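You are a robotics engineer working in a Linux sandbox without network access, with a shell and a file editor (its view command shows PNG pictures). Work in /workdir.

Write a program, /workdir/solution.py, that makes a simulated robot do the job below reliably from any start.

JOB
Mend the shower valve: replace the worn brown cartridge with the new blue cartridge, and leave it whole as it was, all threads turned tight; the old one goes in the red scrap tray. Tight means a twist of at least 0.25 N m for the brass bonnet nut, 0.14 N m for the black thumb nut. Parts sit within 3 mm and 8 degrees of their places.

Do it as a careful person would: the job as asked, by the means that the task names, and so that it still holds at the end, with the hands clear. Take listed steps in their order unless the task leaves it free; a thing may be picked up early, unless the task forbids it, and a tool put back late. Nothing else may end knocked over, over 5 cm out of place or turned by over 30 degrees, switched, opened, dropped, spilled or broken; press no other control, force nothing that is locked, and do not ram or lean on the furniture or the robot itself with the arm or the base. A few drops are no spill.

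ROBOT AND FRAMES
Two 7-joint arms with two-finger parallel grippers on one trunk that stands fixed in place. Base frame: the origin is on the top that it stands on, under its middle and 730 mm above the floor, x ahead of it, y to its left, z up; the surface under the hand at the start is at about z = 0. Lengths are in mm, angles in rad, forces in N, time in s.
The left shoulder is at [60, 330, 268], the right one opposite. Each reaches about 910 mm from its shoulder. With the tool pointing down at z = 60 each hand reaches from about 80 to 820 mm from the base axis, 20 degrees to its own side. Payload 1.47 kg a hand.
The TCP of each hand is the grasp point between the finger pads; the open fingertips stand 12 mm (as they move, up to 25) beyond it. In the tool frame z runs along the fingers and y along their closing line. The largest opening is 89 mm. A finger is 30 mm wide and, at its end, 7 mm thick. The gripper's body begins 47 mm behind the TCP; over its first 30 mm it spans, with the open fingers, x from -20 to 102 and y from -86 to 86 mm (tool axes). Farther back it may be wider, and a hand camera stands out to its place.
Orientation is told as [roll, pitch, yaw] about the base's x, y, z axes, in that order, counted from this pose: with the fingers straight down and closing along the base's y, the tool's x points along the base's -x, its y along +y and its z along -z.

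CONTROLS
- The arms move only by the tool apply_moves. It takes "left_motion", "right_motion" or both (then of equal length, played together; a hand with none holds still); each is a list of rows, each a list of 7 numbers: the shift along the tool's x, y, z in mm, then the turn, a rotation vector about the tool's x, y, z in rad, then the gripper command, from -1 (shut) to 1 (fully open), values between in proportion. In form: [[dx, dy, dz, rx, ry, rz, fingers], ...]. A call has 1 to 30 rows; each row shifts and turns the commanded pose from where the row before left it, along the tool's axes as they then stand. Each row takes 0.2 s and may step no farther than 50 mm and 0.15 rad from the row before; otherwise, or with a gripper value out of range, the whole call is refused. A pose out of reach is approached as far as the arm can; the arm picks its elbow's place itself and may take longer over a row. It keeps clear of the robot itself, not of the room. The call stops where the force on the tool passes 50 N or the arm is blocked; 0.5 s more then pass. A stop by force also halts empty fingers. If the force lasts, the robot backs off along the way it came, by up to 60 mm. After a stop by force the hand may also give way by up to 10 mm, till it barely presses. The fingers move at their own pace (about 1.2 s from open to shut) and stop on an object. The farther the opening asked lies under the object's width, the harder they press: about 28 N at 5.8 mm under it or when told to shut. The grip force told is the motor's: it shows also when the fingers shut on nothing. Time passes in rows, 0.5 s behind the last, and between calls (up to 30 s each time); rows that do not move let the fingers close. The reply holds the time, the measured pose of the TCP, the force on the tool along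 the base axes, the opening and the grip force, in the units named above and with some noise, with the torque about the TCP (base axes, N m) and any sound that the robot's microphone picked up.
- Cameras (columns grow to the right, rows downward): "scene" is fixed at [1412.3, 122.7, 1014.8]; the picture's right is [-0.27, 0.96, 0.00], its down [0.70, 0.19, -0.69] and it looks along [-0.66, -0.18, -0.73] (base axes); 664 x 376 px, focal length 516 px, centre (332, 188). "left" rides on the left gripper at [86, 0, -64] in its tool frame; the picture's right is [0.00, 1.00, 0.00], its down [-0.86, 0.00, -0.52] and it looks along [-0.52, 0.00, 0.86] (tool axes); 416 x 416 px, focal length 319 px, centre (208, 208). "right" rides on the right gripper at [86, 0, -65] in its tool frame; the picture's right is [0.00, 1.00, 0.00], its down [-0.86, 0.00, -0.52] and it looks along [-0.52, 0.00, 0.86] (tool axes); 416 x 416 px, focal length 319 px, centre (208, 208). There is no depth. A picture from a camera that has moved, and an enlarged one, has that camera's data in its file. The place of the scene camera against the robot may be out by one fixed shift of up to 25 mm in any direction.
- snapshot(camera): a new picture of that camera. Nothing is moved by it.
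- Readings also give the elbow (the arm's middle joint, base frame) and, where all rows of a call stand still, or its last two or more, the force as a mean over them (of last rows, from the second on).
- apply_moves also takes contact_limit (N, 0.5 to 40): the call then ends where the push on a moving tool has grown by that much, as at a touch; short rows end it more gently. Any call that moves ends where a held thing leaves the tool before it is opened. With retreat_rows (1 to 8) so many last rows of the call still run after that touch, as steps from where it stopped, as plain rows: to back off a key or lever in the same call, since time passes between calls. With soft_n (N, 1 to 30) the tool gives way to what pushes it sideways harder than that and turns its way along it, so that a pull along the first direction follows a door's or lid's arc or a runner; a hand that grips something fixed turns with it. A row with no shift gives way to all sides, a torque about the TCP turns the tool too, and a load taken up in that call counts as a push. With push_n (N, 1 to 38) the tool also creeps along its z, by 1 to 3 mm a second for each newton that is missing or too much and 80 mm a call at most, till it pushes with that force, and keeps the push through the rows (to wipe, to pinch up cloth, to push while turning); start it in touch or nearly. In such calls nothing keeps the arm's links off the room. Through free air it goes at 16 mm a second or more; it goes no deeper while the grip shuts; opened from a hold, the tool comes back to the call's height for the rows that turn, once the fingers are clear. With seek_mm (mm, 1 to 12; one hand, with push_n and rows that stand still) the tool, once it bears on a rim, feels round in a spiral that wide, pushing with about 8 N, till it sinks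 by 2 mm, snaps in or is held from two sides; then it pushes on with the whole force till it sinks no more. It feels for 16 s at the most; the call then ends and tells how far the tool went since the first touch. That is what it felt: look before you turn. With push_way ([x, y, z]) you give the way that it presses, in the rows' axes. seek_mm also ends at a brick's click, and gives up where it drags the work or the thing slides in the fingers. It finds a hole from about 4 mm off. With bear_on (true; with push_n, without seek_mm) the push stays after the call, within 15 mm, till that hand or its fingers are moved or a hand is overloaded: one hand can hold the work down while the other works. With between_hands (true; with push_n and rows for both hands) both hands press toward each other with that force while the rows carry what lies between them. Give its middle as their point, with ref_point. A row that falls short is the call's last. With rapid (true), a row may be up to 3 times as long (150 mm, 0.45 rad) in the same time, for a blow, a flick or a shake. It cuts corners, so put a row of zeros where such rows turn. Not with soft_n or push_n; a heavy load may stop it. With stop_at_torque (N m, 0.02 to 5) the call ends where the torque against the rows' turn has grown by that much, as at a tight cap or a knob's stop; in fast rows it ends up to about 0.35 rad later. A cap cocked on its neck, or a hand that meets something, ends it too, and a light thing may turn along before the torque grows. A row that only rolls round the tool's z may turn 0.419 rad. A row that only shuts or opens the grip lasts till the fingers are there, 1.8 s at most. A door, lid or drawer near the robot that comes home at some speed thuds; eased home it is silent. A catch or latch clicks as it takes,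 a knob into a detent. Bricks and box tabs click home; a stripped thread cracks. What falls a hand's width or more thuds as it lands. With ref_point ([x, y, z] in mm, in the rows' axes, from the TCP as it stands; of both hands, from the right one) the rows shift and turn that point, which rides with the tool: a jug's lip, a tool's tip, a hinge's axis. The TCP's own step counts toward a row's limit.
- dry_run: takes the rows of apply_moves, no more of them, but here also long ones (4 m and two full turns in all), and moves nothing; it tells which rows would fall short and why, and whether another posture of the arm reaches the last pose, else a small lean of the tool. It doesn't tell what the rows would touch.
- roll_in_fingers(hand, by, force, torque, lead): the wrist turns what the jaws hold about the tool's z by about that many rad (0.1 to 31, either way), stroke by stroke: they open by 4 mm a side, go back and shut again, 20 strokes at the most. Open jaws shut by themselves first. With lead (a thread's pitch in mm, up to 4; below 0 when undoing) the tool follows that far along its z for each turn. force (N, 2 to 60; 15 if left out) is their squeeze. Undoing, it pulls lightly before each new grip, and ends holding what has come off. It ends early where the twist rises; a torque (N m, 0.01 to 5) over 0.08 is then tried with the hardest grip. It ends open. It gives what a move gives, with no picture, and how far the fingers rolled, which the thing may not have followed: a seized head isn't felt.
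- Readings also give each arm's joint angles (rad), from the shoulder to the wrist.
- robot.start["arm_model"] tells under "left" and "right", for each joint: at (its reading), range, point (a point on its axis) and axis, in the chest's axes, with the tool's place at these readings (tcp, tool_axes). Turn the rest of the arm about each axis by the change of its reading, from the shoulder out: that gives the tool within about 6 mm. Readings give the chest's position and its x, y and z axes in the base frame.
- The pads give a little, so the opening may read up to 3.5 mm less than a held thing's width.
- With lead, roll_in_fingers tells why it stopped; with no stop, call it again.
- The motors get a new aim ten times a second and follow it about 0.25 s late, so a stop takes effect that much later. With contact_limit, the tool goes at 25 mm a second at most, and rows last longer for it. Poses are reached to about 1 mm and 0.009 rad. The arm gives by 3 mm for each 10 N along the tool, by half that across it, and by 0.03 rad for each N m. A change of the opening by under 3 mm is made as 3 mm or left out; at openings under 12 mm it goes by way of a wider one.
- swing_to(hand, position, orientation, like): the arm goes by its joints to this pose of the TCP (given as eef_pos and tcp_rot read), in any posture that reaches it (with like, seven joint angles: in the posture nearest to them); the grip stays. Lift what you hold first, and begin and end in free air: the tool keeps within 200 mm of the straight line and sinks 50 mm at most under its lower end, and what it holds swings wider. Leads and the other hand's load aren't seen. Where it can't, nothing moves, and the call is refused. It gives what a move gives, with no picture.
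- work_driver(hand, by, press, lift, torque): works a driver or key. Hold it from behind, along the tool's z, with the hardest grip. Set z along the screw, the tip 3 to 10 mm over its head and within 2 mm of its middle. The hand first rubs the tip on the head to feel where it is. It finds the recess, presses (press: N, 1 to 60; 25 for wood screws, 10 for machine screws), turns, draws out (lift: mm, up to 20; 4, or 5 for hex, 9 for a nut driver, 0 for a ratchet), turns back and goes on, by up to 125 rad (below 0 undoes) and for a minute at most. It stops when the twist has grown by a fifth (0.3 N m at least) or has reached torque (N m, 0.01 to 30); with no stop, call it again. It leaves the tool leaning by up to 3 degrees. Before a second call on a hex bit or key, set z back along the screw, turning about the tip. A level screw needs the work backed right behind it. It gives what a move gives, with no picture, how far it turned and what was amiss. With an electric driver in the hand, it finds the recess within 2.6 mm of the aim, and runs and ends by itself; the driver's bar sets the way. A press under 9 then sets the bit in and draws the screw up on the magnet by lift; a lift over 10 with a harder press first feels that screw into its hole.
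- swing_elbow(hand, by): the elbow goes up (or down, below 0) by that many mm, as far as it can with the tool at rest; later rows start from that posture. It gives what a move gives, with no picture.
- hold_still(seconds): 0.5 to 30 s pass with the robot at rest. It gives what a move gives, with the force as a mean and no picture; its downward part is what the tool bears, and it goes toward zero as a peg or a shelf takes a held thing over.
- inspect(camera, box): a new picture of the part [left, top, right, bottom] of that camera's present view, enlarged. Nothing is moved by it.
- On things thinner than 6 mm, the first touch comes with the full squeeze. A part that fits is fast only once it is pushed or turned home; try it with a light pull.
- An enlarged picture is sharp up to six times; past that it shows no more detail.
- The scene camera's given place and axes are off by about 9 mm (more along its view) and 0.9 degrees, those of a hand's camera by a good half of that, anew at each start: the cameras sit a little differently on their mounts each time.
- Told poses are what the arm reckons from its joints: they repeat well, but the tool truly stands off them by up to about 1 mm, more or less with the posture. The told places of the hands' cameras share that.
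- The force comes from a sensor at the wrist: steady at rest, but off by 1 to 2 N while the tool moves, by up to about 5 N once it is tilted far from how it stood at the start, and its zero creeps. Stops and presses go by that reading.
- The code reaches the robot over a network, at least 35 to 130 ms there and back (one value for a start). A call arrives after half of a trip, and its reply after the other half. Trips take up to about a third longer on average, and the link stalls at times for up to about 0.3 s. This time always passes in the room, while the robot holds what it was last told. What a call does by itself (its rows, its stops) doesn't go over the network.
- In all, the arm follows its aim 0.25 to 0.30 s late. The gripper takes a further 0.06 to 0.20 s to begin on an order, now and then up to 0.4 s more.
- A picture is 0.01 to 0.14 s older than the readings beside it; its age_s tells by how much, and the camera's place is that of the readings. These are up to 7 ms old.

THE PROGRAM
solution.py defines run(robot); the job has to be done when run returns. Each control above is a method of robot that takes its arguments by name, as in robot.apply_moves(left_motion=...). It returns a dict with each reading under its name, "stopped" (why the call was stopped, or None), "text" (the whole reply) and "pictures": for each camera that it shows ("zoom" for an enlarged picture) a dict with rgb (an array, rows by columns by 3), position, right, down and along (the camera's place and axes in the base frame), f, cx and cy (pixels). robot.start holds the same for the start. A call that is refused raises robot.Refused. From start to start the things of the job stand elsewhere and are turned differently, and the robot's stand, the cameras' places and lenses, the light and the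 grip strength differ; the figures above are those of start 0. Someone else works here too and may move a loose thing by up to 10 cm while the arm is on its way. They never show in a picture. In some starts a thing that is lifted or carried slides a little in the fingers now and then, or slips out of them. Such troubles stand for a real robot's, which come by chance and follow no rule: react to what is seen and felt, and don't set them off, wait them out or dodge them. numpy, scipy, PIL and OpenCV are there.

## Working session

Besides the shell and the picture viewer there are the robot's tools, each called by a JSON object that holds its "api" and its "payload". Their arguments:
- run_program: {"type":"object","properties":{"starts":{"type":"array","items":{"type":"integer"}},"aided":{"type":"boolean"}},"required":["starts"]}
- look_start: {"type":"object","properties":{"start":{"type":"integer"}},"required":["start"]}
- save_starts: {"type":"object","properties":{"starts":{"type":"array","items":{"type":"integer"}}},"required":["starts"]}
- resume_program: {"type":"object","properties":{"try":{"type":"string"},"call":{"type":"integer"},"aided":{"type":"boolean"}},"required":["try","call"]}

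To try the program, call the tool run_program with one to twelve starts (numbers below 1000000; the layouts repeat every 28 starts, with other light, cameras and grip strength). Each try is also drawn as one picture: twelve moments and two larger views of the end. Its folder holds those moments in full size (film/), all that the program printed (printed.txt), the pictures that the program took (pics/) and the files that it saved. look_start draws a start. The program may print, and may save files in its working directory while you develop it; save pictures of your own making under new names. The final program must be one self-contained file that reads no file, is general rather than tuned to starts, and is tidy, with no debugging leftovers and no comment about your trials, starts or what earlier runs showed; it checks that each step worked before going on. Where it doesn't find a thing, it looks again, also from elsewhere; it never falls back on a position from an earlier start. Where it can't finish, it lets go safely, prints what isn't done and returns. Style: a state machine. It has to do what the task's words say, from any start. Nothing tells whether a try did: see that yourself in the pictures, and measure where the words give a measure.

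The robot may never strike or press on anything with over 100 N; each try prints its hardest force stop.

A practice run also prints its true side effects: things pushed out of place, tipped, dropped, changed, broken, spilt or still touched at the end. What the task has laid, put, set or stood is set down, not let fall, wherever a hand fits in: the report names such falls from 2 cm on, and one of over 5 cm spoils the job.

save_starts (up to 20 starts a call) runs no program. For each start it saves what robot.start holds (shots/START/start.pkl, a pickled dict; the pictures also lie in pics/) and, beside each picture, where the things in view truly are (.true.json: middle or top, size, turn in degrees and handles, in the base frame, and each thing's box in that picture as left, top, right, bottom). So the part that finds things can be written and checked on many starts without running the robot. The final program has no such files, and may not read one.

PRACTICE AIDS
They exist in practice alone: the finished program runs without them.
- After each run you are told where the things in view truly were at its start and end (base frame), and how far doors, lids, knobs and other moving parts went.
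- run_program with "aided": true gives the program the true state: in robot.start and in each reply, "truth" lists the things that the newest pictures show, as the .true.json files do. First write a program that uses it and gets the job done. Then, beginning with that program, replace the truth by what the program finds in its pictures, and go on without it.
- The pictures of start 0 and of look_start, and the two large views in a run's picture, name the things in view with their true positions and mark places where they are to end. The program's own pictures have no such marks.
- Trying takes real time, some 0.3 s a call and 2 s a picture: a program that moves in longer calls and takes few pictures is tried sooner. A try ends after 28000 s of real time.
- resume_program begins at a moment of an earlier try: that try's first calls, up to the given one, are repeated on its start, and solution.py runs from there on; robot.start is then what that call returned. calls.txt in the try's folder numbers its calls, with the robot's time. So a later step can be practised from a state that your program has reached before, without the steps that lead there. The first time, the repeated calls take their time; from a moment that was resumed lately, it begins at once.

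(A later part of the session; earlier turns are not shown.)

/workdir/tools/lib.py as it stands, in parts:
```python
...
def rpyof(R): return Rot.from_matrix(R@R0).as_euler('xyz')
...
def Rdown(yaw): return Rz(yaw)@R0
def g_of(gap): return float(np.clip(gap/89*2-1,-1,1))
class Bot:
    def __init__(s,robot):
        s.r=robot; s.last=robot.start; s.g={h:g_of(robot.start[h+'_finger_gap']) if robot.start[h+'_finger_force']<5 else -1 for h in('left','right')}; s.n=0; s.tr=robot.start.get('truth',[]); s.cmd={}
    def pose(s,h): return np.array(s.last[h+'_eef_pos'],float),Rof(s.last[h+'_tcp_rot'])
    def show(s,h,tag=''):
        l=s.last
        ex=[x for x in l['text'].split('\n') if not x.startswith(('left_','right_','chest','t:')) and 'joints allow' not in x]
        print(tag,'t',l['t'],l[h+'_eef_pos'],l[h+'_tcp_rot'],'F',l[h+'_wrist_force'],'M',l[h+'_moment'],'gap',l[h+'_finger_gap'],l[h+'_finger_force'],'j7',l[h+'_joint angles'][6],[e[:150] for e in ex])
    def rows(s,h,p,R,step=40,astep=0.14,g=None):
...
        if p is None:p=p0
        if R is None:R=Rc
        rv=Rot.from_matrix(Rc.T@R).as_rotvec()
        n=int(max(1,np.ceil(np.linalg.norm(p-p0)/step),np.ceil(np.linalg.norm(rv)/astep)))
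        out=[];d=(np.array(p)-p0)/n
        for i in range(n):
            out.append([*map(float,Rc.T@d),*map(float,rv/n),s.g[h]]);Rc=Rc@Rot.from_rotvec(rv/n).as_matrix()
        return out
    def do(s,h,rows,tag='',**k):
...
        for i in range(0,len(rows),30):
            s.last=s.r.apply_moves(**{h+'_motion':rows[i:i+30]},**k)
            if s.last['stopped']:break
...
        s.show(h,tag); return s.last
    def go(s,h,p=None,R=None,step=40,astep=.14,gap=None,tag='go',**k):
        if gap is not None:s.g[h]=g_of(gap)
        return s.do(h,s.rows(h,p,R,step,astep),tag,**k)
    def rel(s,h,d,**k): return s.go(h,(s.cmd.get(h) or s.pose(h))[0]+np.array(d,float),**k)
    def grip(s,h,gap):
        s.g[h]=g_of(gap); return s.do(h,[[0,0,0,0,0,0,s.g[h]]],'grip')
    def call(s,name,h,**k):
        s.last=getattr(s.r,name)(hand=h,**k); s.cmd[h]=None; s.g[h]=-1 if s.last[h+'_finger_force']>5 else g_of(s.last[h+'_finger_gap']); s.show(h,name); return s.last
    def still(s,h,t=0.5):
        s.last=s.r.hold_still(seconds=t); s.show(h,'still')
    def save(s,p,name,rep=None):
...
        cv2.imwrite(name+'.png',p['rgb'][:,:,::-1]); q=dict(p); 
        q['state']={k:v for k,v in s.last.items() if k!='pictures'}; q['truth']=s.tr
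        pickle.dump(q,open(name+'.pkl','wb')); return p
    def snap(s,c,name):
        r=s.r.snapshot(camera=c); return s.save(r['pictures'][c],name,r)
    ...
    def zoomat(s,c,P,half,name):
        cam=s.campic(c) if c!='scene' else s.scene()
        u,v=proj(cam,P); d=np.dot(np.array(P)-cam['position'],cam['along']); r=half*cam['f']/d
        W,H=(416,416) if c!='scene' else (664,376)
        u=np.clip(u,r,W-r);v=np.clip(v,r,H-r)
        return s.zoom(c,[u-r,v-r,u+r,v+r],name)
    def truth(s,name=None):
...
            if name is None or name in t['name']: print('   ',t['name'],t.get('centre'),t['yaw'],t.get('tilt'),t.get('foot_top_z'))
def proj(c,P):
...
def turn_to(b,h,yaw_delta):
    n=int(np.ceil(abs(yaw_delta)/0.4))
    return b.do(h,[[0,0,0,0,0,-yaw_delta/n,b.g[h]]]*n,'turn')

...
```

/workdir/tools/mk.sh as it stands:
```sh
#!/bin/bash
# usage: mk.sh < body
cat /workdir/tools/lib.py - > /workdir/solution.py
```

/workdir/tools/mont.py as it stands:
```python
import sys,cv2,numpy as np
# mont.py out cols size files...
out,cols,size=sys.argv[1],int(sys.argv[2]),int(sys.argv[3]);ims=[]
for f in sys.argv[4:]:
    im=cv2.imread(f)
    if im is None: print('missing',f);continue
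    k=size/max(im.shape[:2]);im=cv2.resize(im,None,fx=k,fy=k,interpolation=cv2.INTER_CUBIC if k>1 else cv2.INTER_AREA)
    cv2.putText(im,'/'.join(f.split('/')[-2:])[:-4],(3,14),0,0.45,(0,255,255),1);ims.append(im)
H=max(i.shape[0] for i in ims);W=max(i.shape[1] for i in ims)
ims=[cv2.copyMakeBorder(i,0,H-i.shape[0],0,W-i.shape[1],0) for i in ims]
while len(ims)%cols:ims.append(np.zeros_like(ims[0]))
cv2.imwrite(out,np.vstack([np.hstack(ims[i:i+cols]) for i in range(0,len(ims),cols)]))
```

```bash
cd /workdir; tail -6 runs/007_start5/calls.txt
python3 - <<'E'
s=open('tools/lib.py').read()
s=s.replace("        if rep: s.last=rep\n","        if rep: s.tr=rep.get('truth',[])\n")
s=s.replace("for k,v in (rep or s.last).items() if k!='pictures'}","for k,v in s.last.items() if k!='pictures'}; q['truth']=s.tr")
s=s.replace("for t in s.last.get('truth',[]) :","for t in s.tr:")
s=s.replace("print('   ',{k:v for k,v in t.items() if k!='box'})","print('   ',t['name'],t.get('centre'),t['yaw'],t.get('tilt'),t.get('foot_top_z'))")
s=s.replace("; s.n=0\n","; s.n=0; s.tr=robot.start.get('truth',[]); s.cmd={}\n")
s=s.replace("        p0,Rc=s.pose(h)\n","        p0,Rc=s.cmd.get(h) or s.pose(h)\n")
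s=s.replace("""        for i in range(0,len(rows),30):
""","""        p,R=s.cmd.get(h) or s.pose(h)
        for r in rows: p=p+R@r[:3]; R=R@Rot.from_rotvec(r[3:6]).as_matrix()
        s.cmd[h]=(p,R)
        for i in range(0,len(rows),30):
""")
s=s.replace("        s.show(h,tag); return s.last\n","        if s.last['stopped'] or 'out of reach' in s.last['text'] or any(x in k for x in('push_n','soft_n')): s.cmd[h]=None\n        s.show(h,tag); return s.last\n")
s=s.replace("s.go(h,s.pose(h)[0]+","s.go(h,(s.cmd.get(h) or s.pose(h))[0]+")
s=s.replace("s.last=getattr(s.r,name)(hand=h,**k);","s.last=getattr(s.r,name)(hand=h,**k); s.cmd[h]=None; s.g[h]=-1 if s.last[h+'_finger_force']>5 else g_of(s.last[h+'_finger_gap']);")
s=s.replace("'STOP' if l['stopped'] else '',ex)","[e[:150] for e in ex])")
s+='''
def yaw_to(b,h,yaw):
    # nearest-to-mid-range way
    p,R=b.cmd.get(h) or b.pose(h); d=(yaw-rpyof(R)[2]+np.pi)%(2*np.pi)-np.pi
    j=b.last[h+'_joint angles'][6]; sg=-1 if h=='right' else 1
    d=min((d,d-2*np.pi,d+2*np.pi),key=lambda x:abs(j+sg*x))
    if abs(d)>.01: turn_to(b,h,d)
'''
open('tools/lib.py','w').write(s)
E
tools/mk.sh <<'E'
def run(robot):
    b=Bot(robot);h='right'
    V=np.array([523.0,-106.1,0])
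    P=lambda u,v,z:V+u*U+v*W+z*Z
    R=Rdown(np.radians(135))
    b.rel(h,[0,0,25])
    b.zoomat('scene',P(-60,0,145),40,f'up')
    yaw_to(b,h,np.radians(135))
    b.go(h,P(-60,0,190),R)
    b.zoomat(h,P(-60,0,170),30,'held')
    b.go(h,P(-180,-80,190),R); b.go(h,P(-180,-80,50),R)
    b.go(h,P(-180,-80,30),R,step=2,contact_limit=4,tag='down')
    b.grip(h,42)
    b.go(h,P(-180,-80,190),R)
    b.go(h,P(60,0,190),R)
    yaw_to(b,h,np.radians(135))
    b.go(h,P(60,0,150.5),R,step=10)
    # own strokes
    j=b.last[h+'_joint angles'][6]
    turn_to(b,h,-(2.7-j))
    for k in range(9):
        b.grip(h,0)
        b.do(h,[[0,0,-0.4/6.283,0,0,-0.4,-1]]*13,'undo')
        b.zoomat('scene',P(60,0,130),40,f's{k}'); b.truth('thumb')
        if k>=5:
            b.rel(h,[0,0,2.5],tag='pull'); b.still(h)
            if b.last[h+'_wrist_force'][2]>-2: break
            b.rel(h,[0,0,-2.5],tag='pull')
        b.grip(h,36)
        b.do(h,[[0,0,0,0,0,0.4,b.g[h]]]*13,'back')
    b.rel(h,[0,0,25])
    b.zoomat('scene',P(60,0,145),40,f'up2')
    yaw_to(b,h,np.radians(135))
    b.go(h,P(-180,-150,190),R); b.go(h,P(-180,-150,50),R)
    b.go(h,P(-180,-150,30),R,step=2,contact_limit=4,tag='down')
    b.grip(h,42)
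    b.go(h,P(-180,-150,210),R)
    b.go(h,P(0,0,210),R,gap=60)
    b.snap(h,'plate')
    b.zoomat('scene',P(0,0,120),70,f'splate')
    b.go(h,P(0,0,210),R,gap=60)
E
```

```text
90 187.8 s inspect
91 261.8 s roll_in_fingers
92 261.8 s snapshot
93 261.9 s inspect
94 279.5 s roll_in_fingers
95 279.6 s inspect
```

{"api": "resume_program", "payload": {"try": "007_start5", "call": 94, "aided": true}}

```text
start 5: the program ran to its end; ended at 385 s after 72 calls; force stops 0; side effects: none; picture: runs/008_start5/film.png
truly, at the start (base frame, mm): new blue cartridge middle [592.0, 84.0, 60.0], turned -175.0 degrees; white shower knob middle [523.0, -106.0, 155.0], turned 45.0 degrees; nickel cover plate middle [523.0, -106.0, 127.0], turned 45.0 degrees; black thumb nut middle [481.0, -148.0, 128.0], turned 45.0 degrees; black thumb nut middle [566.0, -64.0, 128.0], turned 45.0 degrees; red scrap tray top [709.0, 27.0, 16.0], turned -21.0 degrees; leaflet middle [337.0, 84.0, 133.0], turned 46.0 degrees; shower valve middle [523.0, -106.0, 74.0], turned 45.0 degrees; shower valve board middle [559.0, -141.0, 12.0], turned 45.0 degrees
truly, at the end (base frame, mm): new blue cartridge middle [592.0, 84.0, 60.0], turned -175.0 degrees; white shower knob middle [396.0, -233.0, 29.0], turned 45.0 degrees; brass bonnet nut middle [523.0, -106.0, 101.0], turned 45.0 degrees; nickel cover plate middle [523.0, -106.0, 127.0], turned 45.0 degrees; black thumb nut middle [503.0, -340.0, 19.0], turned 24.0 degrees; worn brown cartridge middle [523.0, -106.0, 107.0], turned 45.0 degrees; red scrap tray top [709.0, 27.0, 16.0], turned -21.0 degrees; shower valve middle [523.0, -106.0, 74.0], turned 45.0 degrees; shower valve board middle [559.0, -141.0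, 12.0], turned 45.0 degrees; leaflet middle [337.0, 84.0, 133.0], turned 46.0 degrees; red scrap tray middle [709.0, 27.0, 27.0], turned -21.0 degrees
4.3, 159.2] [0.002, -0.004, -0.089] F [4.8, 1.4, -5.7] M [0.05, -0.17, -0.02] gap 24.8 27.6 j7 -2.283 []
still t 358.1 [566.3, -64.3, 159.2] [0.004, -0.004, -0.089] F [4.9, 1.4, -6.4] M [0.07, -0.16, -0.02] gap 24.8 28.3 j7 -2.283 []
pull t 358.9 [566.3, -64.2, 159.2] [0.002, -0.004, -0.089] F [1.7, -1.8, -0.1] M [0.04, -0.06, 0.0] gap 24.8 28.2 j7 -2.283 []
grip t 360.1 [565.9, -63.5, 159.0] [0.002, 0.007, -0.089] F [-0.2, 0.2, 0.2] M [-0.05, -0.03, 0.0] gap 36.0 0.1 j7 -2.285 []
back t 363.3 [565.7, -64.1, 159.8] [0.005, -0.003, 0.99] F [-0.5, 0.4, 0.3] M [-0.09, -0.06, 0.0] gap 36.0 0.0 j7 2.618 []
grip t 364.4 [565.4, -63.7, 159.9] [0.0, 0.005, 0.992] F [-1.6, 1.0, 0.6] M [-0.06, -0.03, 0.0] gap 24.5 28.3 j7 2.623 []
undo t 367.6 [565.6, -63.6, 160.3] [-0.003, 0.0, -0.084] F [-0.7, -0.2, 0.0] M [-0.05, -0.07, 0.0] gap 24.5 28.3 j7 -2.288 []
    black thumb nut [452.0, -289.0, 19.0] -112.0 0 [12.0, 26.0]
    black thumb nut [565.0, -63.0, 135.0] -108.0 0 [128.0, 142.0]
pull t 368.4 [565.6, -63.8, 162.9] [-0.004, -0.002, -0.087] F [-0.3, 0.2, -0.1] M [-0.05, -0.04, -0.01] gap 24.5 27.2 j7 -2.288 []
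still t 369.5 [565.6, -63.7, 162.7] [-0.004, -0.002, -0.087] F [-0.4, 0.3, -0.2] M [-0.06, -0.07, -0.01] gap 24.5 27.4 j7 -2.288 []
go t 370.3 [565.7, -63.6, 188.3] [0.0, 0.002, -0.087] F [-0.2, 0.1, 0.5] M [-0.03, -0.03, -0.01] gap 24.5 27.6 j7 -2.307 []
turn t 372.9 [565.7, -63.4, 188.8] [0.002, 0.002, 2.36] F [-0.6, 0.2, 0.2] M [-0.03, -0.08, 0.0] gap 23.1 27.5 j7 1.323 []
go t 375.1 [502.9, -339.8, 193.8] [0.0, -0.001, 2.358] F [-0.6, 0.2, 0.2] M [-0.05, -0.09, 0.0] gap 23.1 27.9 j7 0.761 []
go t 376.4 [503.0, -340.0, 53.5] [0.002, -0.001, 2.358] F [-0.3, 0.2, 0.0] M [-0.04, -0.04, 0.0] gap 23.1 28.1 j7 0.757 []
down t 378.4 [503.1, -340.2, 44.6] [0.002, -0.001, 2.358] F [-0.8, 0.3, 0.8] M [-0.07, -0.08, 0.0] gap 23.1 28.5 j7 0.756 ["stopped in row 7 (right hand): the force on the tool changed by as much as was asked; the commanded pose now lies on the row's line, as far along as t"]
grip t 379.6 [503.1, -340.2, 44.6] [0.002, -0.001, 2.358] F [-0.3, 0.3, 0.3] M [-0.06, -0.05, 0.0] gap 42.5 0.1 j7 0.756 []
go t 381.2 [501.1, -339.3, 210.7] [0.002, 0.0, 2.358] F [-0.2, -0.1, 0.2] M [-0.01, -0.03, 0.0] gap 42.5 0.0 j7 0.764 []
go t 383.7 [522.9, -106.4, 210.4] [0.0, 0.0, 2.358] F [-0.3, -0.2, 0.3] M [0.01, -0.05, 0.0] gap 59.5 0.0 j7 1.264 []
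go t 385.4 [522.9, -106.3, 210.4] [0.0, 0.0, 2.358] F [-0.4, 0.0, 0.0] M [-0.02, -0.06, 0.0] gap 59.5 0.1 j7 1.264 []
```

```bash
cd /workdir; R=runs/008_start5; grep -E "^(undo|still|down|grip)|thumb" $R/printed.txt | grep -v "452.0, -289" | cut -c1-140 | head -50;  tail -2 $R/calls.txt; python3 tools/mont.py out/b.png 3 500 $R/{up,held,s3,up2,plate,splate}.png
```

```text
down t 288.4 [452.4, -289.5, 40.9] [-0.002, 0.0, 2.356] F [-0.2, 0.0, 1.0] M [-0.02, 0.0, 0.01] gap 23.1 28.1 j7 0.89 ["stopped in row 6 (ri
grip t 289.6 [452.4, -289.5, 40.8] [-0.002, 0.0, 2.356] F [-0.2, 0.1, 0.3] M [-0.02, -0.03, 0.01] gap 42.5 0.0 j7 0.89 []
grip t 297.1 [565.4, -63.5, 150.5] [0.0, -0.004, 0.991] F [-1.0, 0.4, 0.5] M [-0.04, -0.01, 0.01] gap 24.5 28.2 j7 2.634 []
undo t 300.3 [565.7, -63.8, 151.3] [-0.004, 0.0, -0.084] F [-2.1, -2.2, 0.3] M [0.02, -0.06, -0.03] gap 23.1 27.6 j7 -2.276 []
    black thumb nut [565.0, -64.0, 129.0] -27.0 0 [122.0, 136.0]
grip t 301.5 [565.8, -63.2, 151.6] [-0.002, 0.0, -0.089] F [-0.3, 0.0, 0.2] M [-0.01, -0.05, 0.0] gap 36.4 0.0 j7 -2.271 []
grip t 306.1 [565.7, -63.2, 151.6] [0.004, 0.0, 0.993] F [-1.4, 0.8, 0.6] M [-0.03, -0.02, -0.01] gap 24.8 27.5 j7 2.621 []
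undo t 309.2 [566.1, -64.0, 152.4] [-0.002, 0.0, -0.087] F [-1.8, -2.2, -1.7] M [0.03, -0.04, -0.02] gap 24.8 28.2 j7 -2.265 []
    black thumb nut [565.0, -64.0, 130.0] -89.0 0 [123.0, 137.0]
grip t 310.5 [565.7, -63.5, 152.9] [-0.002, 0.0, -0.087] F [-0.6, 0.0, 0.1] M [-0.02, -0.09, 0.0] gap 36.0 0.1 j7 -2.265 []
grip t 315.0 [565.8, -63.3, 153.1] [0.0, 0.005, 0.991] F [-1.9, 0.5, 0.6] M [-0.03, 0.02, 0.01] gap 24.5 27.7 j7 2.625 []
undo t 318.2 [564.5, -64.0, 153.9] [0.0, 0.002, -0.084] F [-3.6, 0.4, -1.4] M [-0.02, -0.08, -0.02] gap 23.1 27.1 j7 -2.278 []
    black thumb nut [565.0, -64.0, 131.0] -161.0 0 [124.0, 138.0]
grip t 319.4 [566.5, -63.6, 154.1] [0.001, 0.002, -0.091] F [-0.1, 0.0, 0.3] M [-0.01, -0.02, 0.0] gap 35.4 0.1 j7 -2.272 []
grip t 324.0 [566.2, -63.1, 154.0] [0.007, 0.004, 0.997] F [-0.8, 0.5, 0.3] M [-0.01, -0.01, -0.01] gap 24.8 27.4 j7 2.625 []
undo t 327.2 [566.2, -63.9, 154.8] [-0.002, 0.0, -0.089] F [-1.4, -2.1, -1.8] M [0.05, -0.04, -0.02] gap 24.8 27.8 j7 -2.279 []
    black thumb nut [565.0, -64.0, 132.0] 137.0 0 [125.0, 139.0]
grip t 328.4 [566.1, -64.0, 155.7] [-0.002, 0.0, -0.087] F [0.1, 0.1, 0.4] M [-0.03, 0.02, 0.0] gap 35.7 0.1 j7 -2.283 []
grip t 332.9 [565.9, -62.9, 155.5] [0.004, 0.002, 0.995] F [0.3, -0.1, 0.2] M [0.01, 0.01, 0.0] gap 24.5 28.1 j7 2.623 []
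undo t 336.1 [566.0, -64.1, 156.4] [0.0, 0.0, -0.086] F [0.2, 0.0, -2.6] M [-0.13, 0.0, 0.0] gap 24.5 28.3 j7 -2.276 []
    black thumb nut [565.0, -64.0, 132.0] 73.0 0 [125.0, 139.0]
grip t 337.4 [565.7, -63.3, 157.1] [-0.002, 0.0, -0.087] F [0.0, 0.0, 0.1] M [-0.02, 0.0, 0.0] gap 35.7 0.2 j7 -2.274 []
grip t 341.7 [565.7, -63.6, 156.6] [0.004, 0.0, 0.997] F [0.5, -0.4, 0.5] M [-0.01, -0.01, -0.03] gap 24.1 28.1 j7 2.615 []
undo t 344.9 [565.3, -64.0, 157.6] [0.0, 0.003, -0.085] F [-3.0, -0.3, -0.4] M [-0.06, 0.0, -0.03] gap 23.1 27.5 j7 -2.281 []
    black thumb nut [565.0, -64.0, 133.0] 16.0 0 [126.0, 140.0]
still t 346.8 [565.4, -64.0, 157.6] [-0.001, 0.005, -0.089] F [-2.4, 1.1, -5.0] M [-0.08, 0.05, -0.01] gap 23.1 27.9 j7 -2.278 []
grip t 348.7 [565.6, -63.8, 158.7] [-0.002, 0.003, -0.09] F [-0.2, 0.0, 0.0] M [-0.01, -0.03, 0.0] gap 35.4 0.0 j7 -2.278 []
grip t 353.1 [566.1, -63.0, 158.6] [0.002, 0.004, 0.992] F [-1.0, 0.5, 0.6] M [-0.01, 0.01, -0.02] gap 24.8 27.6 j7 2.623 []
undo t 356.2 [566.4, -64.2, 159.2] [-0.002, -0.002, -0.087] F [1.8, -1.5, -0.2] M [-0.01, -0.03, -0.01] gap 24.8 27.7 j7 -2.283 []
    black thumb nut [565.0, -64.0, 134.0] -46.0 0 [127.0, 141.0]
still t 358.1 [566.3, -64.3, 159.2] [0.004, -0.004, -0.089] F [4.9, 1.4, -6.4] M [0.07, -0.16, -0.02] gap 24.8 28.3 j7 -2.283 []
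grip t 360.1 [565.9, -63.5, 159.0] [0.002, 0.007, -0.089] F [-0.2, 0.2, 0.2] M [-0.05, -0.03, 0.0] gap 36.0 0.1 j7 -2.285 []
grip t 364.4 [565.4, -63.7, 159.9] [0.0, 0.005, 0.992] F [-1.6, 1.0, 0.6] M [-0.06, -0.03, 0.0] gap 24.5 28.3 j7 2.623 []
undo t 367.6 [565.6, -63.6, 160.3] [-0.003, 0.0, -0.084] F [-0.7, -0.2, 0.0] M [-0.05, -0.07, 0.0] gap 24.5 28.3 j7 -2.288 []
    black thumb nut [565.0, -63.0, 135.0] -108.0 0 [128.0, 142.0]
still t 369.5 [565.6, -63.7, 162.7] [-0.004, -0.002, -0.087] F [-0.4, 0.3, -0.2] M [-0.06, -0.07, -0.01] gap 24.5 27.4 j7 -2.288 []
down t 378.4 [503.1, -340.2, 44.6] [0.002, -0.001, 2.358] F [-0.8, 0.3, 0.8] M [-0.07, -0.08, 0.0] gap 23.1 28.5 j7 0.756 ["stopped in row 7
grip t 379.6 [503.1, -340.2, 44.6] [0.002, -0.001, 2.358] F [-0.3, 0.3, 0.3] M [-0.06, -0.05, 0.0] gap 42.5 0.1 j7 0.756 []
165 383.8 s inspect
166 385.4 s apply_moves
```

View /workdir/out/b.png

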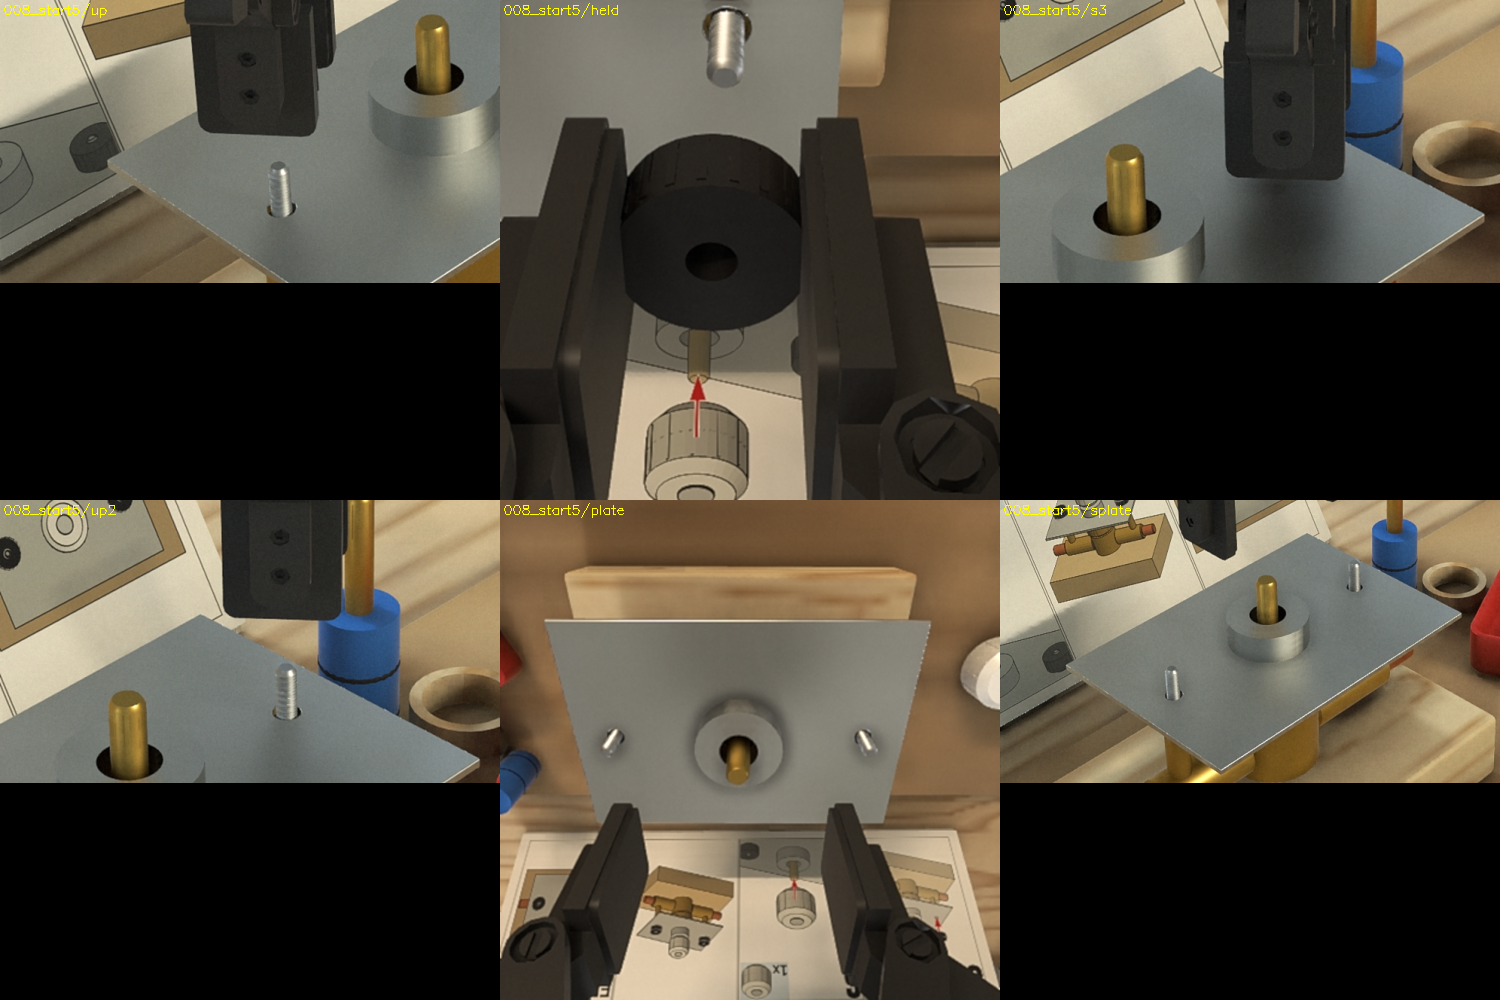

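```bash
cd /workdir; python3 - <<'E'
s=open('tools/lib.py').read()
s=s.replace("        s.show(h,tag); return s.last\n","        if s.cmd[h] and np.linalg.norm(s.last[h+'_wrist_force'])<2.5 and np.linalg.norm(s.cmd[h][0]-s.pose(h)[0])>1.3: s.cmd[h]=None\n        s.show(h,tag); return s.last\n")
s=s.replace("e[:150]","e[:110]")
open('tools/lib.py','w').write(s)
E
tools/mk.sh <<'E'
def run(robot):
    b=Bot(robot);h='right'
    V=np.array([523.0,-106.1,0])
    P=lambda u,v,z:V+u*U+v*W+z*Z
    R=Rdown(np.radians(135))
    b.go(h,P(0,0,148),R,step=10)
    b.grip(h,0);b.still(h)
    b.go(h,P(0,0,200),R,step=8);b.still(h)
    b.snap(h,'plateheld')
    b.go(h,P(-300,-40,200),R); b.go(h,P(-300,-40,55),R)
    b.go(h,P(-300,-40,30),R,step=2,contact_limit=4,tag='down')
    b.grip(h,55)
    b.go(h,P(-300,-40,200),R,gap=70)
    b.snap(h,'platedown')
    b.go(h,P(0,0,200),R)
    b.snap(h,'bonnet')
    b.zoomat('scene',P(0,0,110),60,f'sb')
    b.go(h,P(0,0,118),R,step=10,contact_limit=5)
    j=b.last[h+'_joint angles'][6]
    turn_to(b,h,-(2.7-j))
    for k in range(12):
        b.grip(h,0)
        b.do(h,[[0,0,-1.5*0.4/6.283,0,0,-0.4,-1]]*13,'undo')
        b.zoomat('scene',P(0,0,110),60,f's{k}'); b.truth('bonnet')
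        b.rel(h,[0,0,3],tag='pull')
        if b.last[h+'_wrist_force'][2]>-3: break
        b.rel(h,[0,0,-3],tag='pull')
        b.grip(h,60)
        b.do(h,[[0,0,0,0,0,0.4,b.g[h]]]*13,'back')
    b.rel(h,[0,0,70],step=10)
    b.zoomat('scene',P(0,0,130),70,f'up2')
    yaw_to(b,h,np.radians(135))
    b.snap(h,'bheld')
    b.go(h,P(-80,-150,200),R); b.go(h,P(-80,-150,60),R)
    b.go(h,P(-80,-150,30),R,step=2,contact_limit=4,tag='down')
    b.grip(h,65)
    b.go(h,P(-80,-150,200),R)
    b.go(h,P(0,0,200),R,gap=60)
    b.snap(h,'old')
    b.zoomat('scene',P(0,0,110),60,f'sold')
    b.go(h,P(0,0,200),R,gap=60)
E
```

```text
(no output)
```

{"api": "resume_program", "payload": {"try": "008_start5", "call": 166, "aided": true}}

```text
start 5: the program ran to its end; ended at 470 s after 56 calls; force stops 0; side effects: none; picture: runs/009_start5/film.png
truly, at the start (base frame, mm): new blue cartridge middle [592.0, 84.0, 60.0], turned -175.0 degrees; white shower knob middle [523.0, -106.0, 155.0], turned 45.0 degrees; nickel cover plate middle [523.0, -106.0, 127.0], turned 45.0 degrees; black thumb nut middle [481.0, -148.0, 128.0], turned 45.0 degrees; black thumb nut middle [566.0, -64.0, 128.0], turned 45.0 degrees; red scrap tray top [709.0, 27.0, 16.0], turned -21.0 degrees; leaflet middle [337.0, 84.0, 133.0], turned 46.0 degrees; shower valve middle [523.0, -106.0, 74.0], turned 45.0 degrees; shower valve board middle [559.0, -141.0, 12.0], turned 45.0 degrees
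truly, at the end (base frame, mm): new blue cartridge middle [592.0, 84.0, 60.0], turned -175.0 degrees; white shower knob middle [396.0, -233.0, 29.0], turned 45.0 degrees; brass bonnet nut middle [574.0, -270.0, 25.0], turned -56.0 degrees; nickel cover plate middle [339.0, -346.0, 21.0], turned 45.0 degrees; black thumb nut middle [504.0, -340.0, 19.0], turned 34.0 degrees; worn brown cartridge middle [521.0, -107.0, 108.0], turned 45.0 degrees; red scrap tray top [709.0, 27.0, 16.0], turned -21.0 degrees; shower valve middle [521.0, -107.0, 74.0], turned 45.0 degrees; shower valve board middle [559.0, -141.0, 12.0], turned 45.0 degrees; leaflet middle [337.0, 84.0, 133.0], turned 46.0 degrees; red scrap tray middle [709.0, 27.0, 27.0], turned -21.0 degrees
632 []
grip t 437.8 [522.1, -105.7, 120.8] [0.002, 0.0, 0.962] F [-0.7, 0.7, 0.0] M [-0.09, -0.08, 0.0] gap 49.6 27.3 j7 2.632 []
undo t 441.0 [522.9, -107.2, 122.1] [0.0, -0.002, -0.122] F [-2.2, -1.9, 1.0] M [0.0, -0.09, 0.02] gap 49.6 27.3 j7 -2.354 []
    brass bonnet nut [521.0, -107.0, 105.0] -141.0 0 [92.0, 118.0]
pull t 441.8 [522.9, -107.2, 122.1] [0.0, -0.002, -0.124] F [1.7, -1.8, -6.5] M [0.02, -0.04, 0.04] gap 49.6 27.5 j7 -2.353 []
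pull t 442.6 [522.9, -107.1, 122.1] [0.0, -0.002, -0.124] F [-1.7, -3.7, -0.7] M [0.03, 0.0, 0.04] gap 49.6 27.9 j7 -2.353 []
grip t 444.6 [523.0, -107.1, 122.1] [0.002, -0.002, -0.124] F [-0.4, -0.2, 0.1] M [0.01, -0.06, 0.0] gap 59.8 0.0 j7 -2.353 []
back t 447.9 [522.4, -105.6, 121.6] [-0.002, 0.003, 0.962] F [0.0, -0.1, 0.3] M [0.0, -0.01, 0.0] gap 59.8 0.1 j7 2.634 []
grip t 449.6 [522.1, -105.7, 121.7] [0.0, 0.004, 0.96] F [-0.7, 0.2, 0.6] M [-0.03, -0.08, 0.0] gap 50.0 27.1 j7 2.635 []
undo t 452.8 [522.4, -106.5, 122.6] [0.0, -0.002, -0.12] F [0.0, -2.2, -0.8] M [-0.08, -0.06, 0.01] gap 50.0 27.7 j7 -2.363 []
    brass bonnet nut [521.0, -106.0, 106.0] 157.0 0 [92.0, 119.0]
pull t 453.6 [522.6, -105.9, 125.8] [-0.002, -0.002, -0.119] F [-0.3, -1.9, -0.6] M [-0.06, -0.07, -0.01] gap 50.0 27.3 j7 -2.365 []
go t 455.6 [522.4, -105.6, 196.8] [0.0, -0.003, -0.12] F [-0.4, -0.2, -0.7] M [0.01, -0.06, -0.01] gap 50.0 27.6 j7 -2.436 []
turn t 458.4 [522.3, -105.5, 196.3] [0.004, -0.001, 2.361] F [-0.7, -0.3, -1.3] M [0.03, -0.11, 0.0] gap 49.6 26.4 j7 1.283 []
go t 460.0 [572.7, -267.6, 201.0] [0.004, -0.001, 2.36] F [-0.4, 0.2, -0.7] M [-0.04, -0.06, -0.01] gap 49.6 26.6 j7 0.934 []
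go t 461.4 [573.1, -268.9, 59.4] [0.002, 0.002, 2.36] F [-0.5, 0.0, -0.6] M [-0.03, -0.08, 0.0] gap 49.6 26.7 j7 0.997 []
down t 464.3 [573.2, -269.4, 42.6] [0.002, 0.002, 2.358] F [-0.2, 0.0, 0.5] M [0.0, -0.08, 0.0] gap 49.6 26.6 j7 1.002 ['stopped in row 12 (right hand): the force on the tool changed by as much as was asked; the commanded pose now ']
grip t 465.4 [573.2, -269.4, 42.6] [0.002, 0.002, 2.358] F [-0.4, 0.0, 0.2] M [-0.02, -0.06, 0.0] gap 64.9 0.1 j7 1.002 []
go t 467.6 [571.4, -268.5, 199.8] [-0.005, 0.002, 2.353] F [-0.4, 0.0, 0.5] M [-0.01, -0.06, 0.0] gap 64.9 0.1 j7 0.937 []
go t 469.3 [522.6, -106.3, 200.3] [-0.005, 0.002, 2.354] F [-0.6, 0.0, 0.6] M [-0.01, -0.09, 0.0] gap 59.8 0.1 j7 1.29 []
go t 470.2 [522.7, -106.7, 200.0] [-0.005, 0.002, 2.353] F [-0.4, 0.3, 0.5] M [-0.07, -0.07, 0.0] gap 59.8 0.0 j7 1.288 []
```

```bash
cd /workdir; R=$(ls -d runs/*|tail -1); grep -vE "^(back|turn)" $R/printed.txt | cut -c1-140 | head -60;  tail -1 $R/calls.txt; python3 tools/mont.py out/b.png 3 500 $R/{plateheld,platedown,bonnet,sb,up2,bheld,old,sold,s0}.png
```

```text
go t 387.0 [522.9, -105.9, 147.7] [0.0, 0.0, 2.356] F [-0.4, 0.0, 0.3] M [-0.01, -0.05, 0.0] gap 60.5 0.0 j7 1.279 []
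grip t 388.9 [522.9, -106.2, 147.9] [-0.002, 0.0, 2.356] F [-0.5, -0.2, 0.9] M [-0.04, -0.03, 0.03] gap 40.1 27.8 j7 1.279 []
still t 390.0 [522.9, -106.2, 147.9] [-0.002, 0.0, 2.356] F [-0.1, -0.2, 0.7] M [-0.04, 0.01, 0.03] gap 40.1 27.8 j7 1.279 []
go t 392.0 [522.9, -106.2, 200.2] [-0.002, 0.0, 2.356] F [-0.4, 0.4, -1.7] M [-0.07, -0.06, 0.0] gap 40.1 27.0 j7 1.265 ['heard: pop']
still t 393.0 [522.9, -106.2, 199.7] [0.0, 0.0, 2.356] F [-0.2, 0.4, -1.7] M [-0.09, -0.03, -0.01] gap 40.1 27.2 j7 1.265 []
go t 396.0 [340.3, -346.4, 200.9] [-0.002, 0.0, 2.356] F [0.0, 0.1, -1.3] M [-0.03, -0.01, 0.0] gap 40.1 27.4 j7 0.77 []
go t 397.8 [337.9, -346.9, 55.0] [-0.002, 0.0, 2.356] F [-0.3, 0.2, -1.6] M [-0.04, -0.04, 0.0] gap 40.1 27.5 j7 0.757 []
down t 400.2 [339.0, -346.3, 42.1] [0.003, -0.002, 2.354] F [-0.3, 0.2, -1.6] M [-0.04, -0.05, 0.0] gap 40.1 27.0 j7 0.761 ['stopped in row 
grip t 401.9 [338.3, -346.2, 40.9] [0.003, -0.002, 2.354] F [-0.5, 0.2, 0.2] M [-0.04, -0.08, 0.0] gap 54.4 0.0 j7 0.761 []
go t 403.3 [339.2, -346.9, 200.3] [0.002, 0.002, 2.354] F [-0.1, 0.0, 0.3] M [-0.02, -0.02, -0.01] gap 69.7 0.0 j7 0.763 []
go t 406.3 [522.2, -106.6, 200.4] [0.002, -0.002, 2.354] F [-0.2, 0.2, 0.4] M [-0.05, -0.04, 0.0] gap 69.7 0.0 j7 1.274 []
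go t 411.1 [522.3, -106.6, 118.2] [0.004, -0.002, 2.354] F [-0.6, -0.1, 0.1] M [0.0, -0.1, 0.0] gap 69.7 0.2 j7 1.304 []
grip t 414.4 [522.1, -105.9, 117.8] [0.0, 0.002, 0.96] F [-0.3, -0.2, 0.3] M [0.03, -0.07, 0.01] gap 49.6 27.6 j7 2.651 []
undo t 417.6 [522.7, -107.2, 119.0] [-0.002, 0.0, -0.117] F [-1.8, -3.3, 0.7] M [0.04, -0.06, -0.04] gap 49.6 27.4 j7 -2.33 []
    brass bonnet nut [521.0, -107.0, 102.0] -16.0 0 [89.0, 115.0]
pull t 418.5 [522.7, -107.2, 119.0] [-0.002, 0.0, -0.119] F [1.9, -1.4, -6.8] M [-0.04, -0.21, -0.01] gap 49.6 27.6 j7 -2.328 []
pull t 419.2 [522.7, -107.1, 119.0] [-0.002, 0.0, -0.121] F [-0.6, -3.4, -2.9] M [-0.07, -0.17, -0.04] gap 49.6 27.0 j7 -2.327 []
grip t 421.3 [522.8, -107.1, 119.0] [-0.002, 0.0, -0.121] F [-0.3, -0.3, 0.0] M [0.03, -0.05, 0.0] gap 59.8 0.1 j7 -2.327 []
grip t 426.1 [522.2, -105.6, 119.1] [-0.002, 0.007, 0.96] F [-0.9, 0.3, 0.5] M [-0.11, -0.08, 0.02] gap 47.6 27.1 j7 2.644 []
undo t 429.3 [522.6, -107.1, 120.4] [0.0, -0.004, -0.117] F [-1.1, -2.3, -2.0] M [0.01, -0.29, 0.0] gap 47.6 27.4 j7 -2.344 []
    brass bonnet nut [521.0, -107.0, 103.0] -78.0 0 [90.0, 116.0]
pull t 430.2 [522.6, -107.1, 120.4] [0.0, -0.004, -0.117] F [0.5, -2.5, -7.0] M [0.03, -0.31, 0.05] gap 47.6 27.6 j7 -2.344 []
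pull t 430.9 [522.6, -107.1, 120.4] [0.0, -0.004, -0.117] F [-1.4, -3.4, -2.7] M [-0.01, -0.22, 0.04] gap 47.6 27.7 j7 -2.344 []
grip t 432.9 [522.6, -107.1, 120.4] [0.0, -0.004, -0.117] F [-0.2, 0.2, 0.1] M [-0.05, -0.03, 0.0] gap 59.8 0.0 j7 -2.344 []
grip t 437.8 [522.1, -105.7, 120.8] [0.002, 0.0, 0.962] F [-0.7, 0.7, 0.0] M [-0.09, -0.08, 0.0] gap 49.6 27.3 j7 2.632 []
undo t 441.0 [522.9, -107.2, 122.1] [0.0, -0.002, -0.122] F [-2.2, -1.9, 1.0] M [0.0, -0.09, 0.02] gap 49.6 27.3 j7 -2.354 []
    brass bonnet nut [521.0, -107.0, 105.0] -141.0 0 [92.0, 118.0]
pull t 441.8 [522.9, -107.2, 122.1] [0.0, -0.002, -0.124] F [1.7, -1.8, -6.5] M [0.02, -0.04, 0.04] gap 49.6 27.5 j7 -2.353 []
pull t 442.6 [522.9, -107.1, 122.1] [0.0, -0.002, -0.124] F [-1.7, -3.7, -0.7] M [0.03, 0.0, 0.04] gap 49.6 27.9 j7 -2.353 []
grip t 444.6 [523.0, -107.1, 122.1] [0.002, -0.002, -0.124] F [-0.4, -0.2, 0.1] M [0.01, -0.06, 0.0] gap 59.8 0.0 j7 -2.353 []
grip t 449.6 [522.1, -105.7, 121.7] [0.0, 0.004, 0.96] F [-0.7, 0.2, 0.6] M [-0.03, -0.08, 0.0] gap 50.0 27.1 j7 2.635 []
undo t 452.8 [522.4, -106.5, 122.6] [0.0, -0.002, -0.12] F [0.0, -2.2, -0.8] M [-0.08, -0.06, 0.01] gap 50.0 27.7 j7 -2.363 []
    brass bonnet nut [521.0, -106.0, 106.0] 157.0 0 [92.0, 119.0]
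pull t 453.6 [522.6, -105.9, 125.8] [-0.002, -0.002, -0.119] F [-0.3, -1.9, -0.6] M [-0.06, -0.07, -0.01] gap 50.0 27.3 j7 -2.365 []
go t 455.6 [522.4, -105.6, 196.8] [0.0, -0.003, -0.12] F [-0.4, -0.2, -0.7] M [0.01, -0.06, -0.01] gap 50.0 27.6 j7 -2.436 []
go t 460.0 [572.7, -267.6, 201.0] [0.004, -0.001, 2.36] F [-0.4, 0.2, -0.7] M [-0.04, -0.06, -0.01] gap 49.6 26.6 j7 0.934 []
go t 461.4 [573.1, -268.9, 59.4] [0.002, 0.002, 2.36] F [-0.5, 0.0, -0.6] M [-0.03, -0.08, 0.0] gap 49.6 26.7 j7 0.997 []
down t 464.3 [573.2, -269.4, 42.6] [0.002, 0.002, 2.358] F [-0.2, 0.0, 0.5] M [0.0, -0.08, 0.0] gap 49.6 26.6 j7 1.002 ['stopped in row 12 (
grip t 465.4 [573.2, -269.4, 42.6] [0.002, 0.002, 2.358] F [-0.4, 0.0, 0.2] M [-0.02, -0.06, 0.0] gap 64.9 0.1 j7 1.002 []
go t 467.6 [571.4, -268.5, 199.8] [-0.005, 0.002, 2.353] F [-0.4, 0.0, 0.5] M [-0.01, -0.06, 0.0] gap 64.9 0.1 j7 0.937 []
go t 469.3 [522.6, -106.3, 200.3] [-0.005, 0.002, 2.354] F [-0.6, 0.0, 0.6] M [-0.01, -0.09, 0.0] gap 59.8 0.1 j7 1.29 []
go t 470.2 [522.7, -106.7, 200.0] [-0.005, 0.002, 2.353] F [-0.4, 0.3, 0.5] M [-0.07, -0.07, 0.0] gap 59.8 0.0 j7 1.288 []
222 470.2 s apply_moves
```

View /workdir/out/b.png

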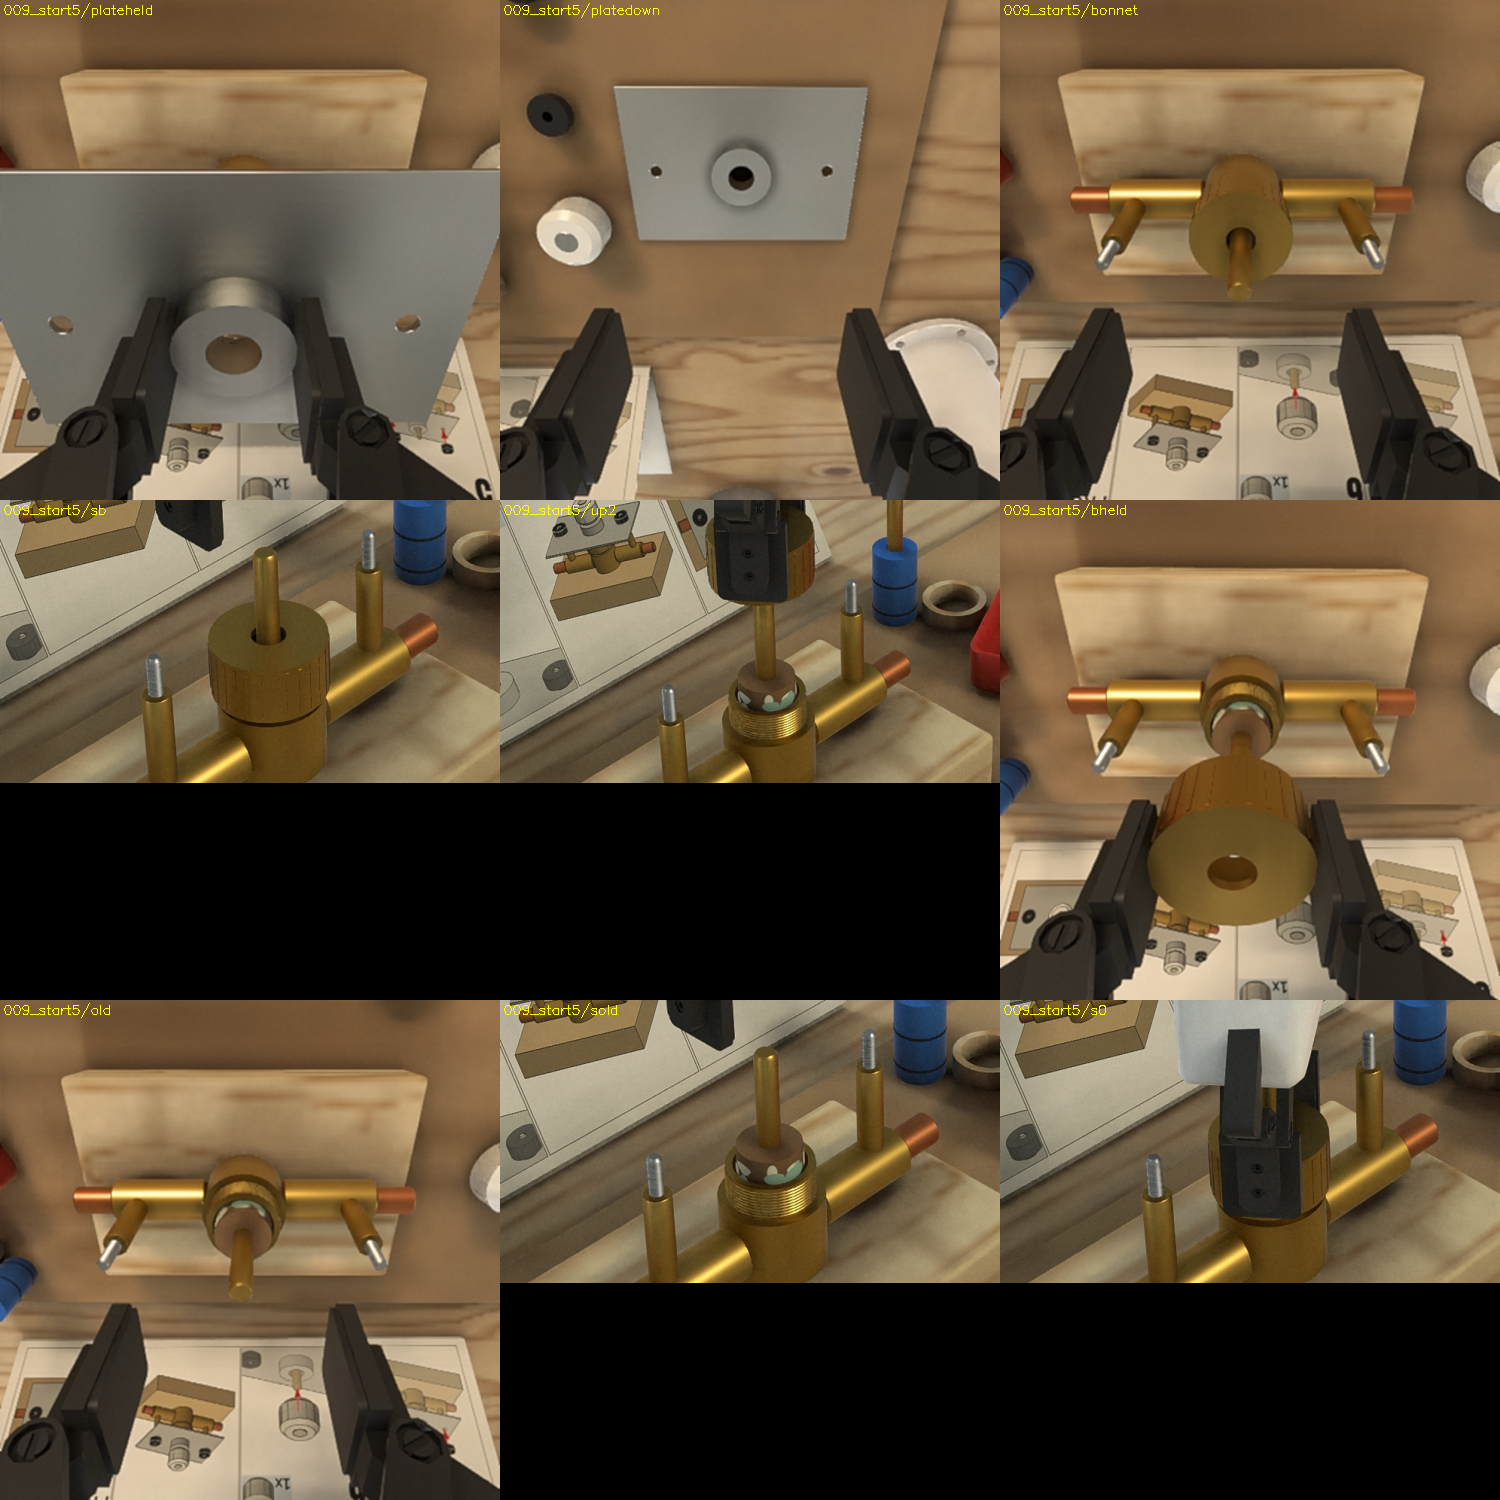

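```bash
cd /workdir; tools/mk.sh <<'E'
def run(robot):
    b=Bot(robot);h='right'
    V=np.array([521.3,-106.8,0])
    P=lambda u,v,z:V+u*U+v*W+z*Z
    R=Rdown(np.radians(135))
    b.go(h,P(0,0,137),R,step=10,gap=30)
    b.grip(h,0);b.still(h)
    for i in range(10):
        b.rel(h,[0,0,2.5],tag='pull')
        if i>1 and abs(b.last[h+'_wrist_force'][2])<2:break
    b.rel(h,[0,0,70],step=10);b.still(h)
    b.snap(h,'oldheld'); b.truth('cartr'); b.truth('valve')
    b.zoomat('scene',P(0,0,140),90,f'sempty')
    b.go(h,P(-80,0,220),R)
    b.go(h,[709,27,200],R); b.go(h,[709,27,110],R)
    b.go(h,[709,27,70],R,step=2,contact_limit=4,tag='down')
    b.grip(h,40)
    b.go(h,[709,27,200],R)
    b.go(h,P(0,0,200),R)
    b.snap(h,'empty')
    b.go(h,[592,84,200],R)
    b.go(h,[592,84,89],R,step=15)
    b.grip(h,0)
    b.go(h,[592,84,200],R,step=15)
    b.snap(h,'newheld'); b.truth('blue')
    b.go(h,P(0,0,200),R)
    b.go(h,P(0,0,182),R,step=10)
    b.zoomat('scene',P(0,0,120),70,f'sin0')
    b.go(h,P(0,0,130),R,step=2,contact_limit=5,tag='down')
    b.snap(h,'in1'); b.truth('blue')
    for i in range(8):
        b.rel(h,[0,0,-2],tag='push')
        if b.last[h+'_wrist_force'][2]>33:break
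    b.zoomat('scene',P(0,0,120),70,f'sin1'); b.truth('blue'); b.truth('valve')
    b.grip(h,30)
    b.go(h,P(0,0,200),R)
E
```

```text
(no output)
```

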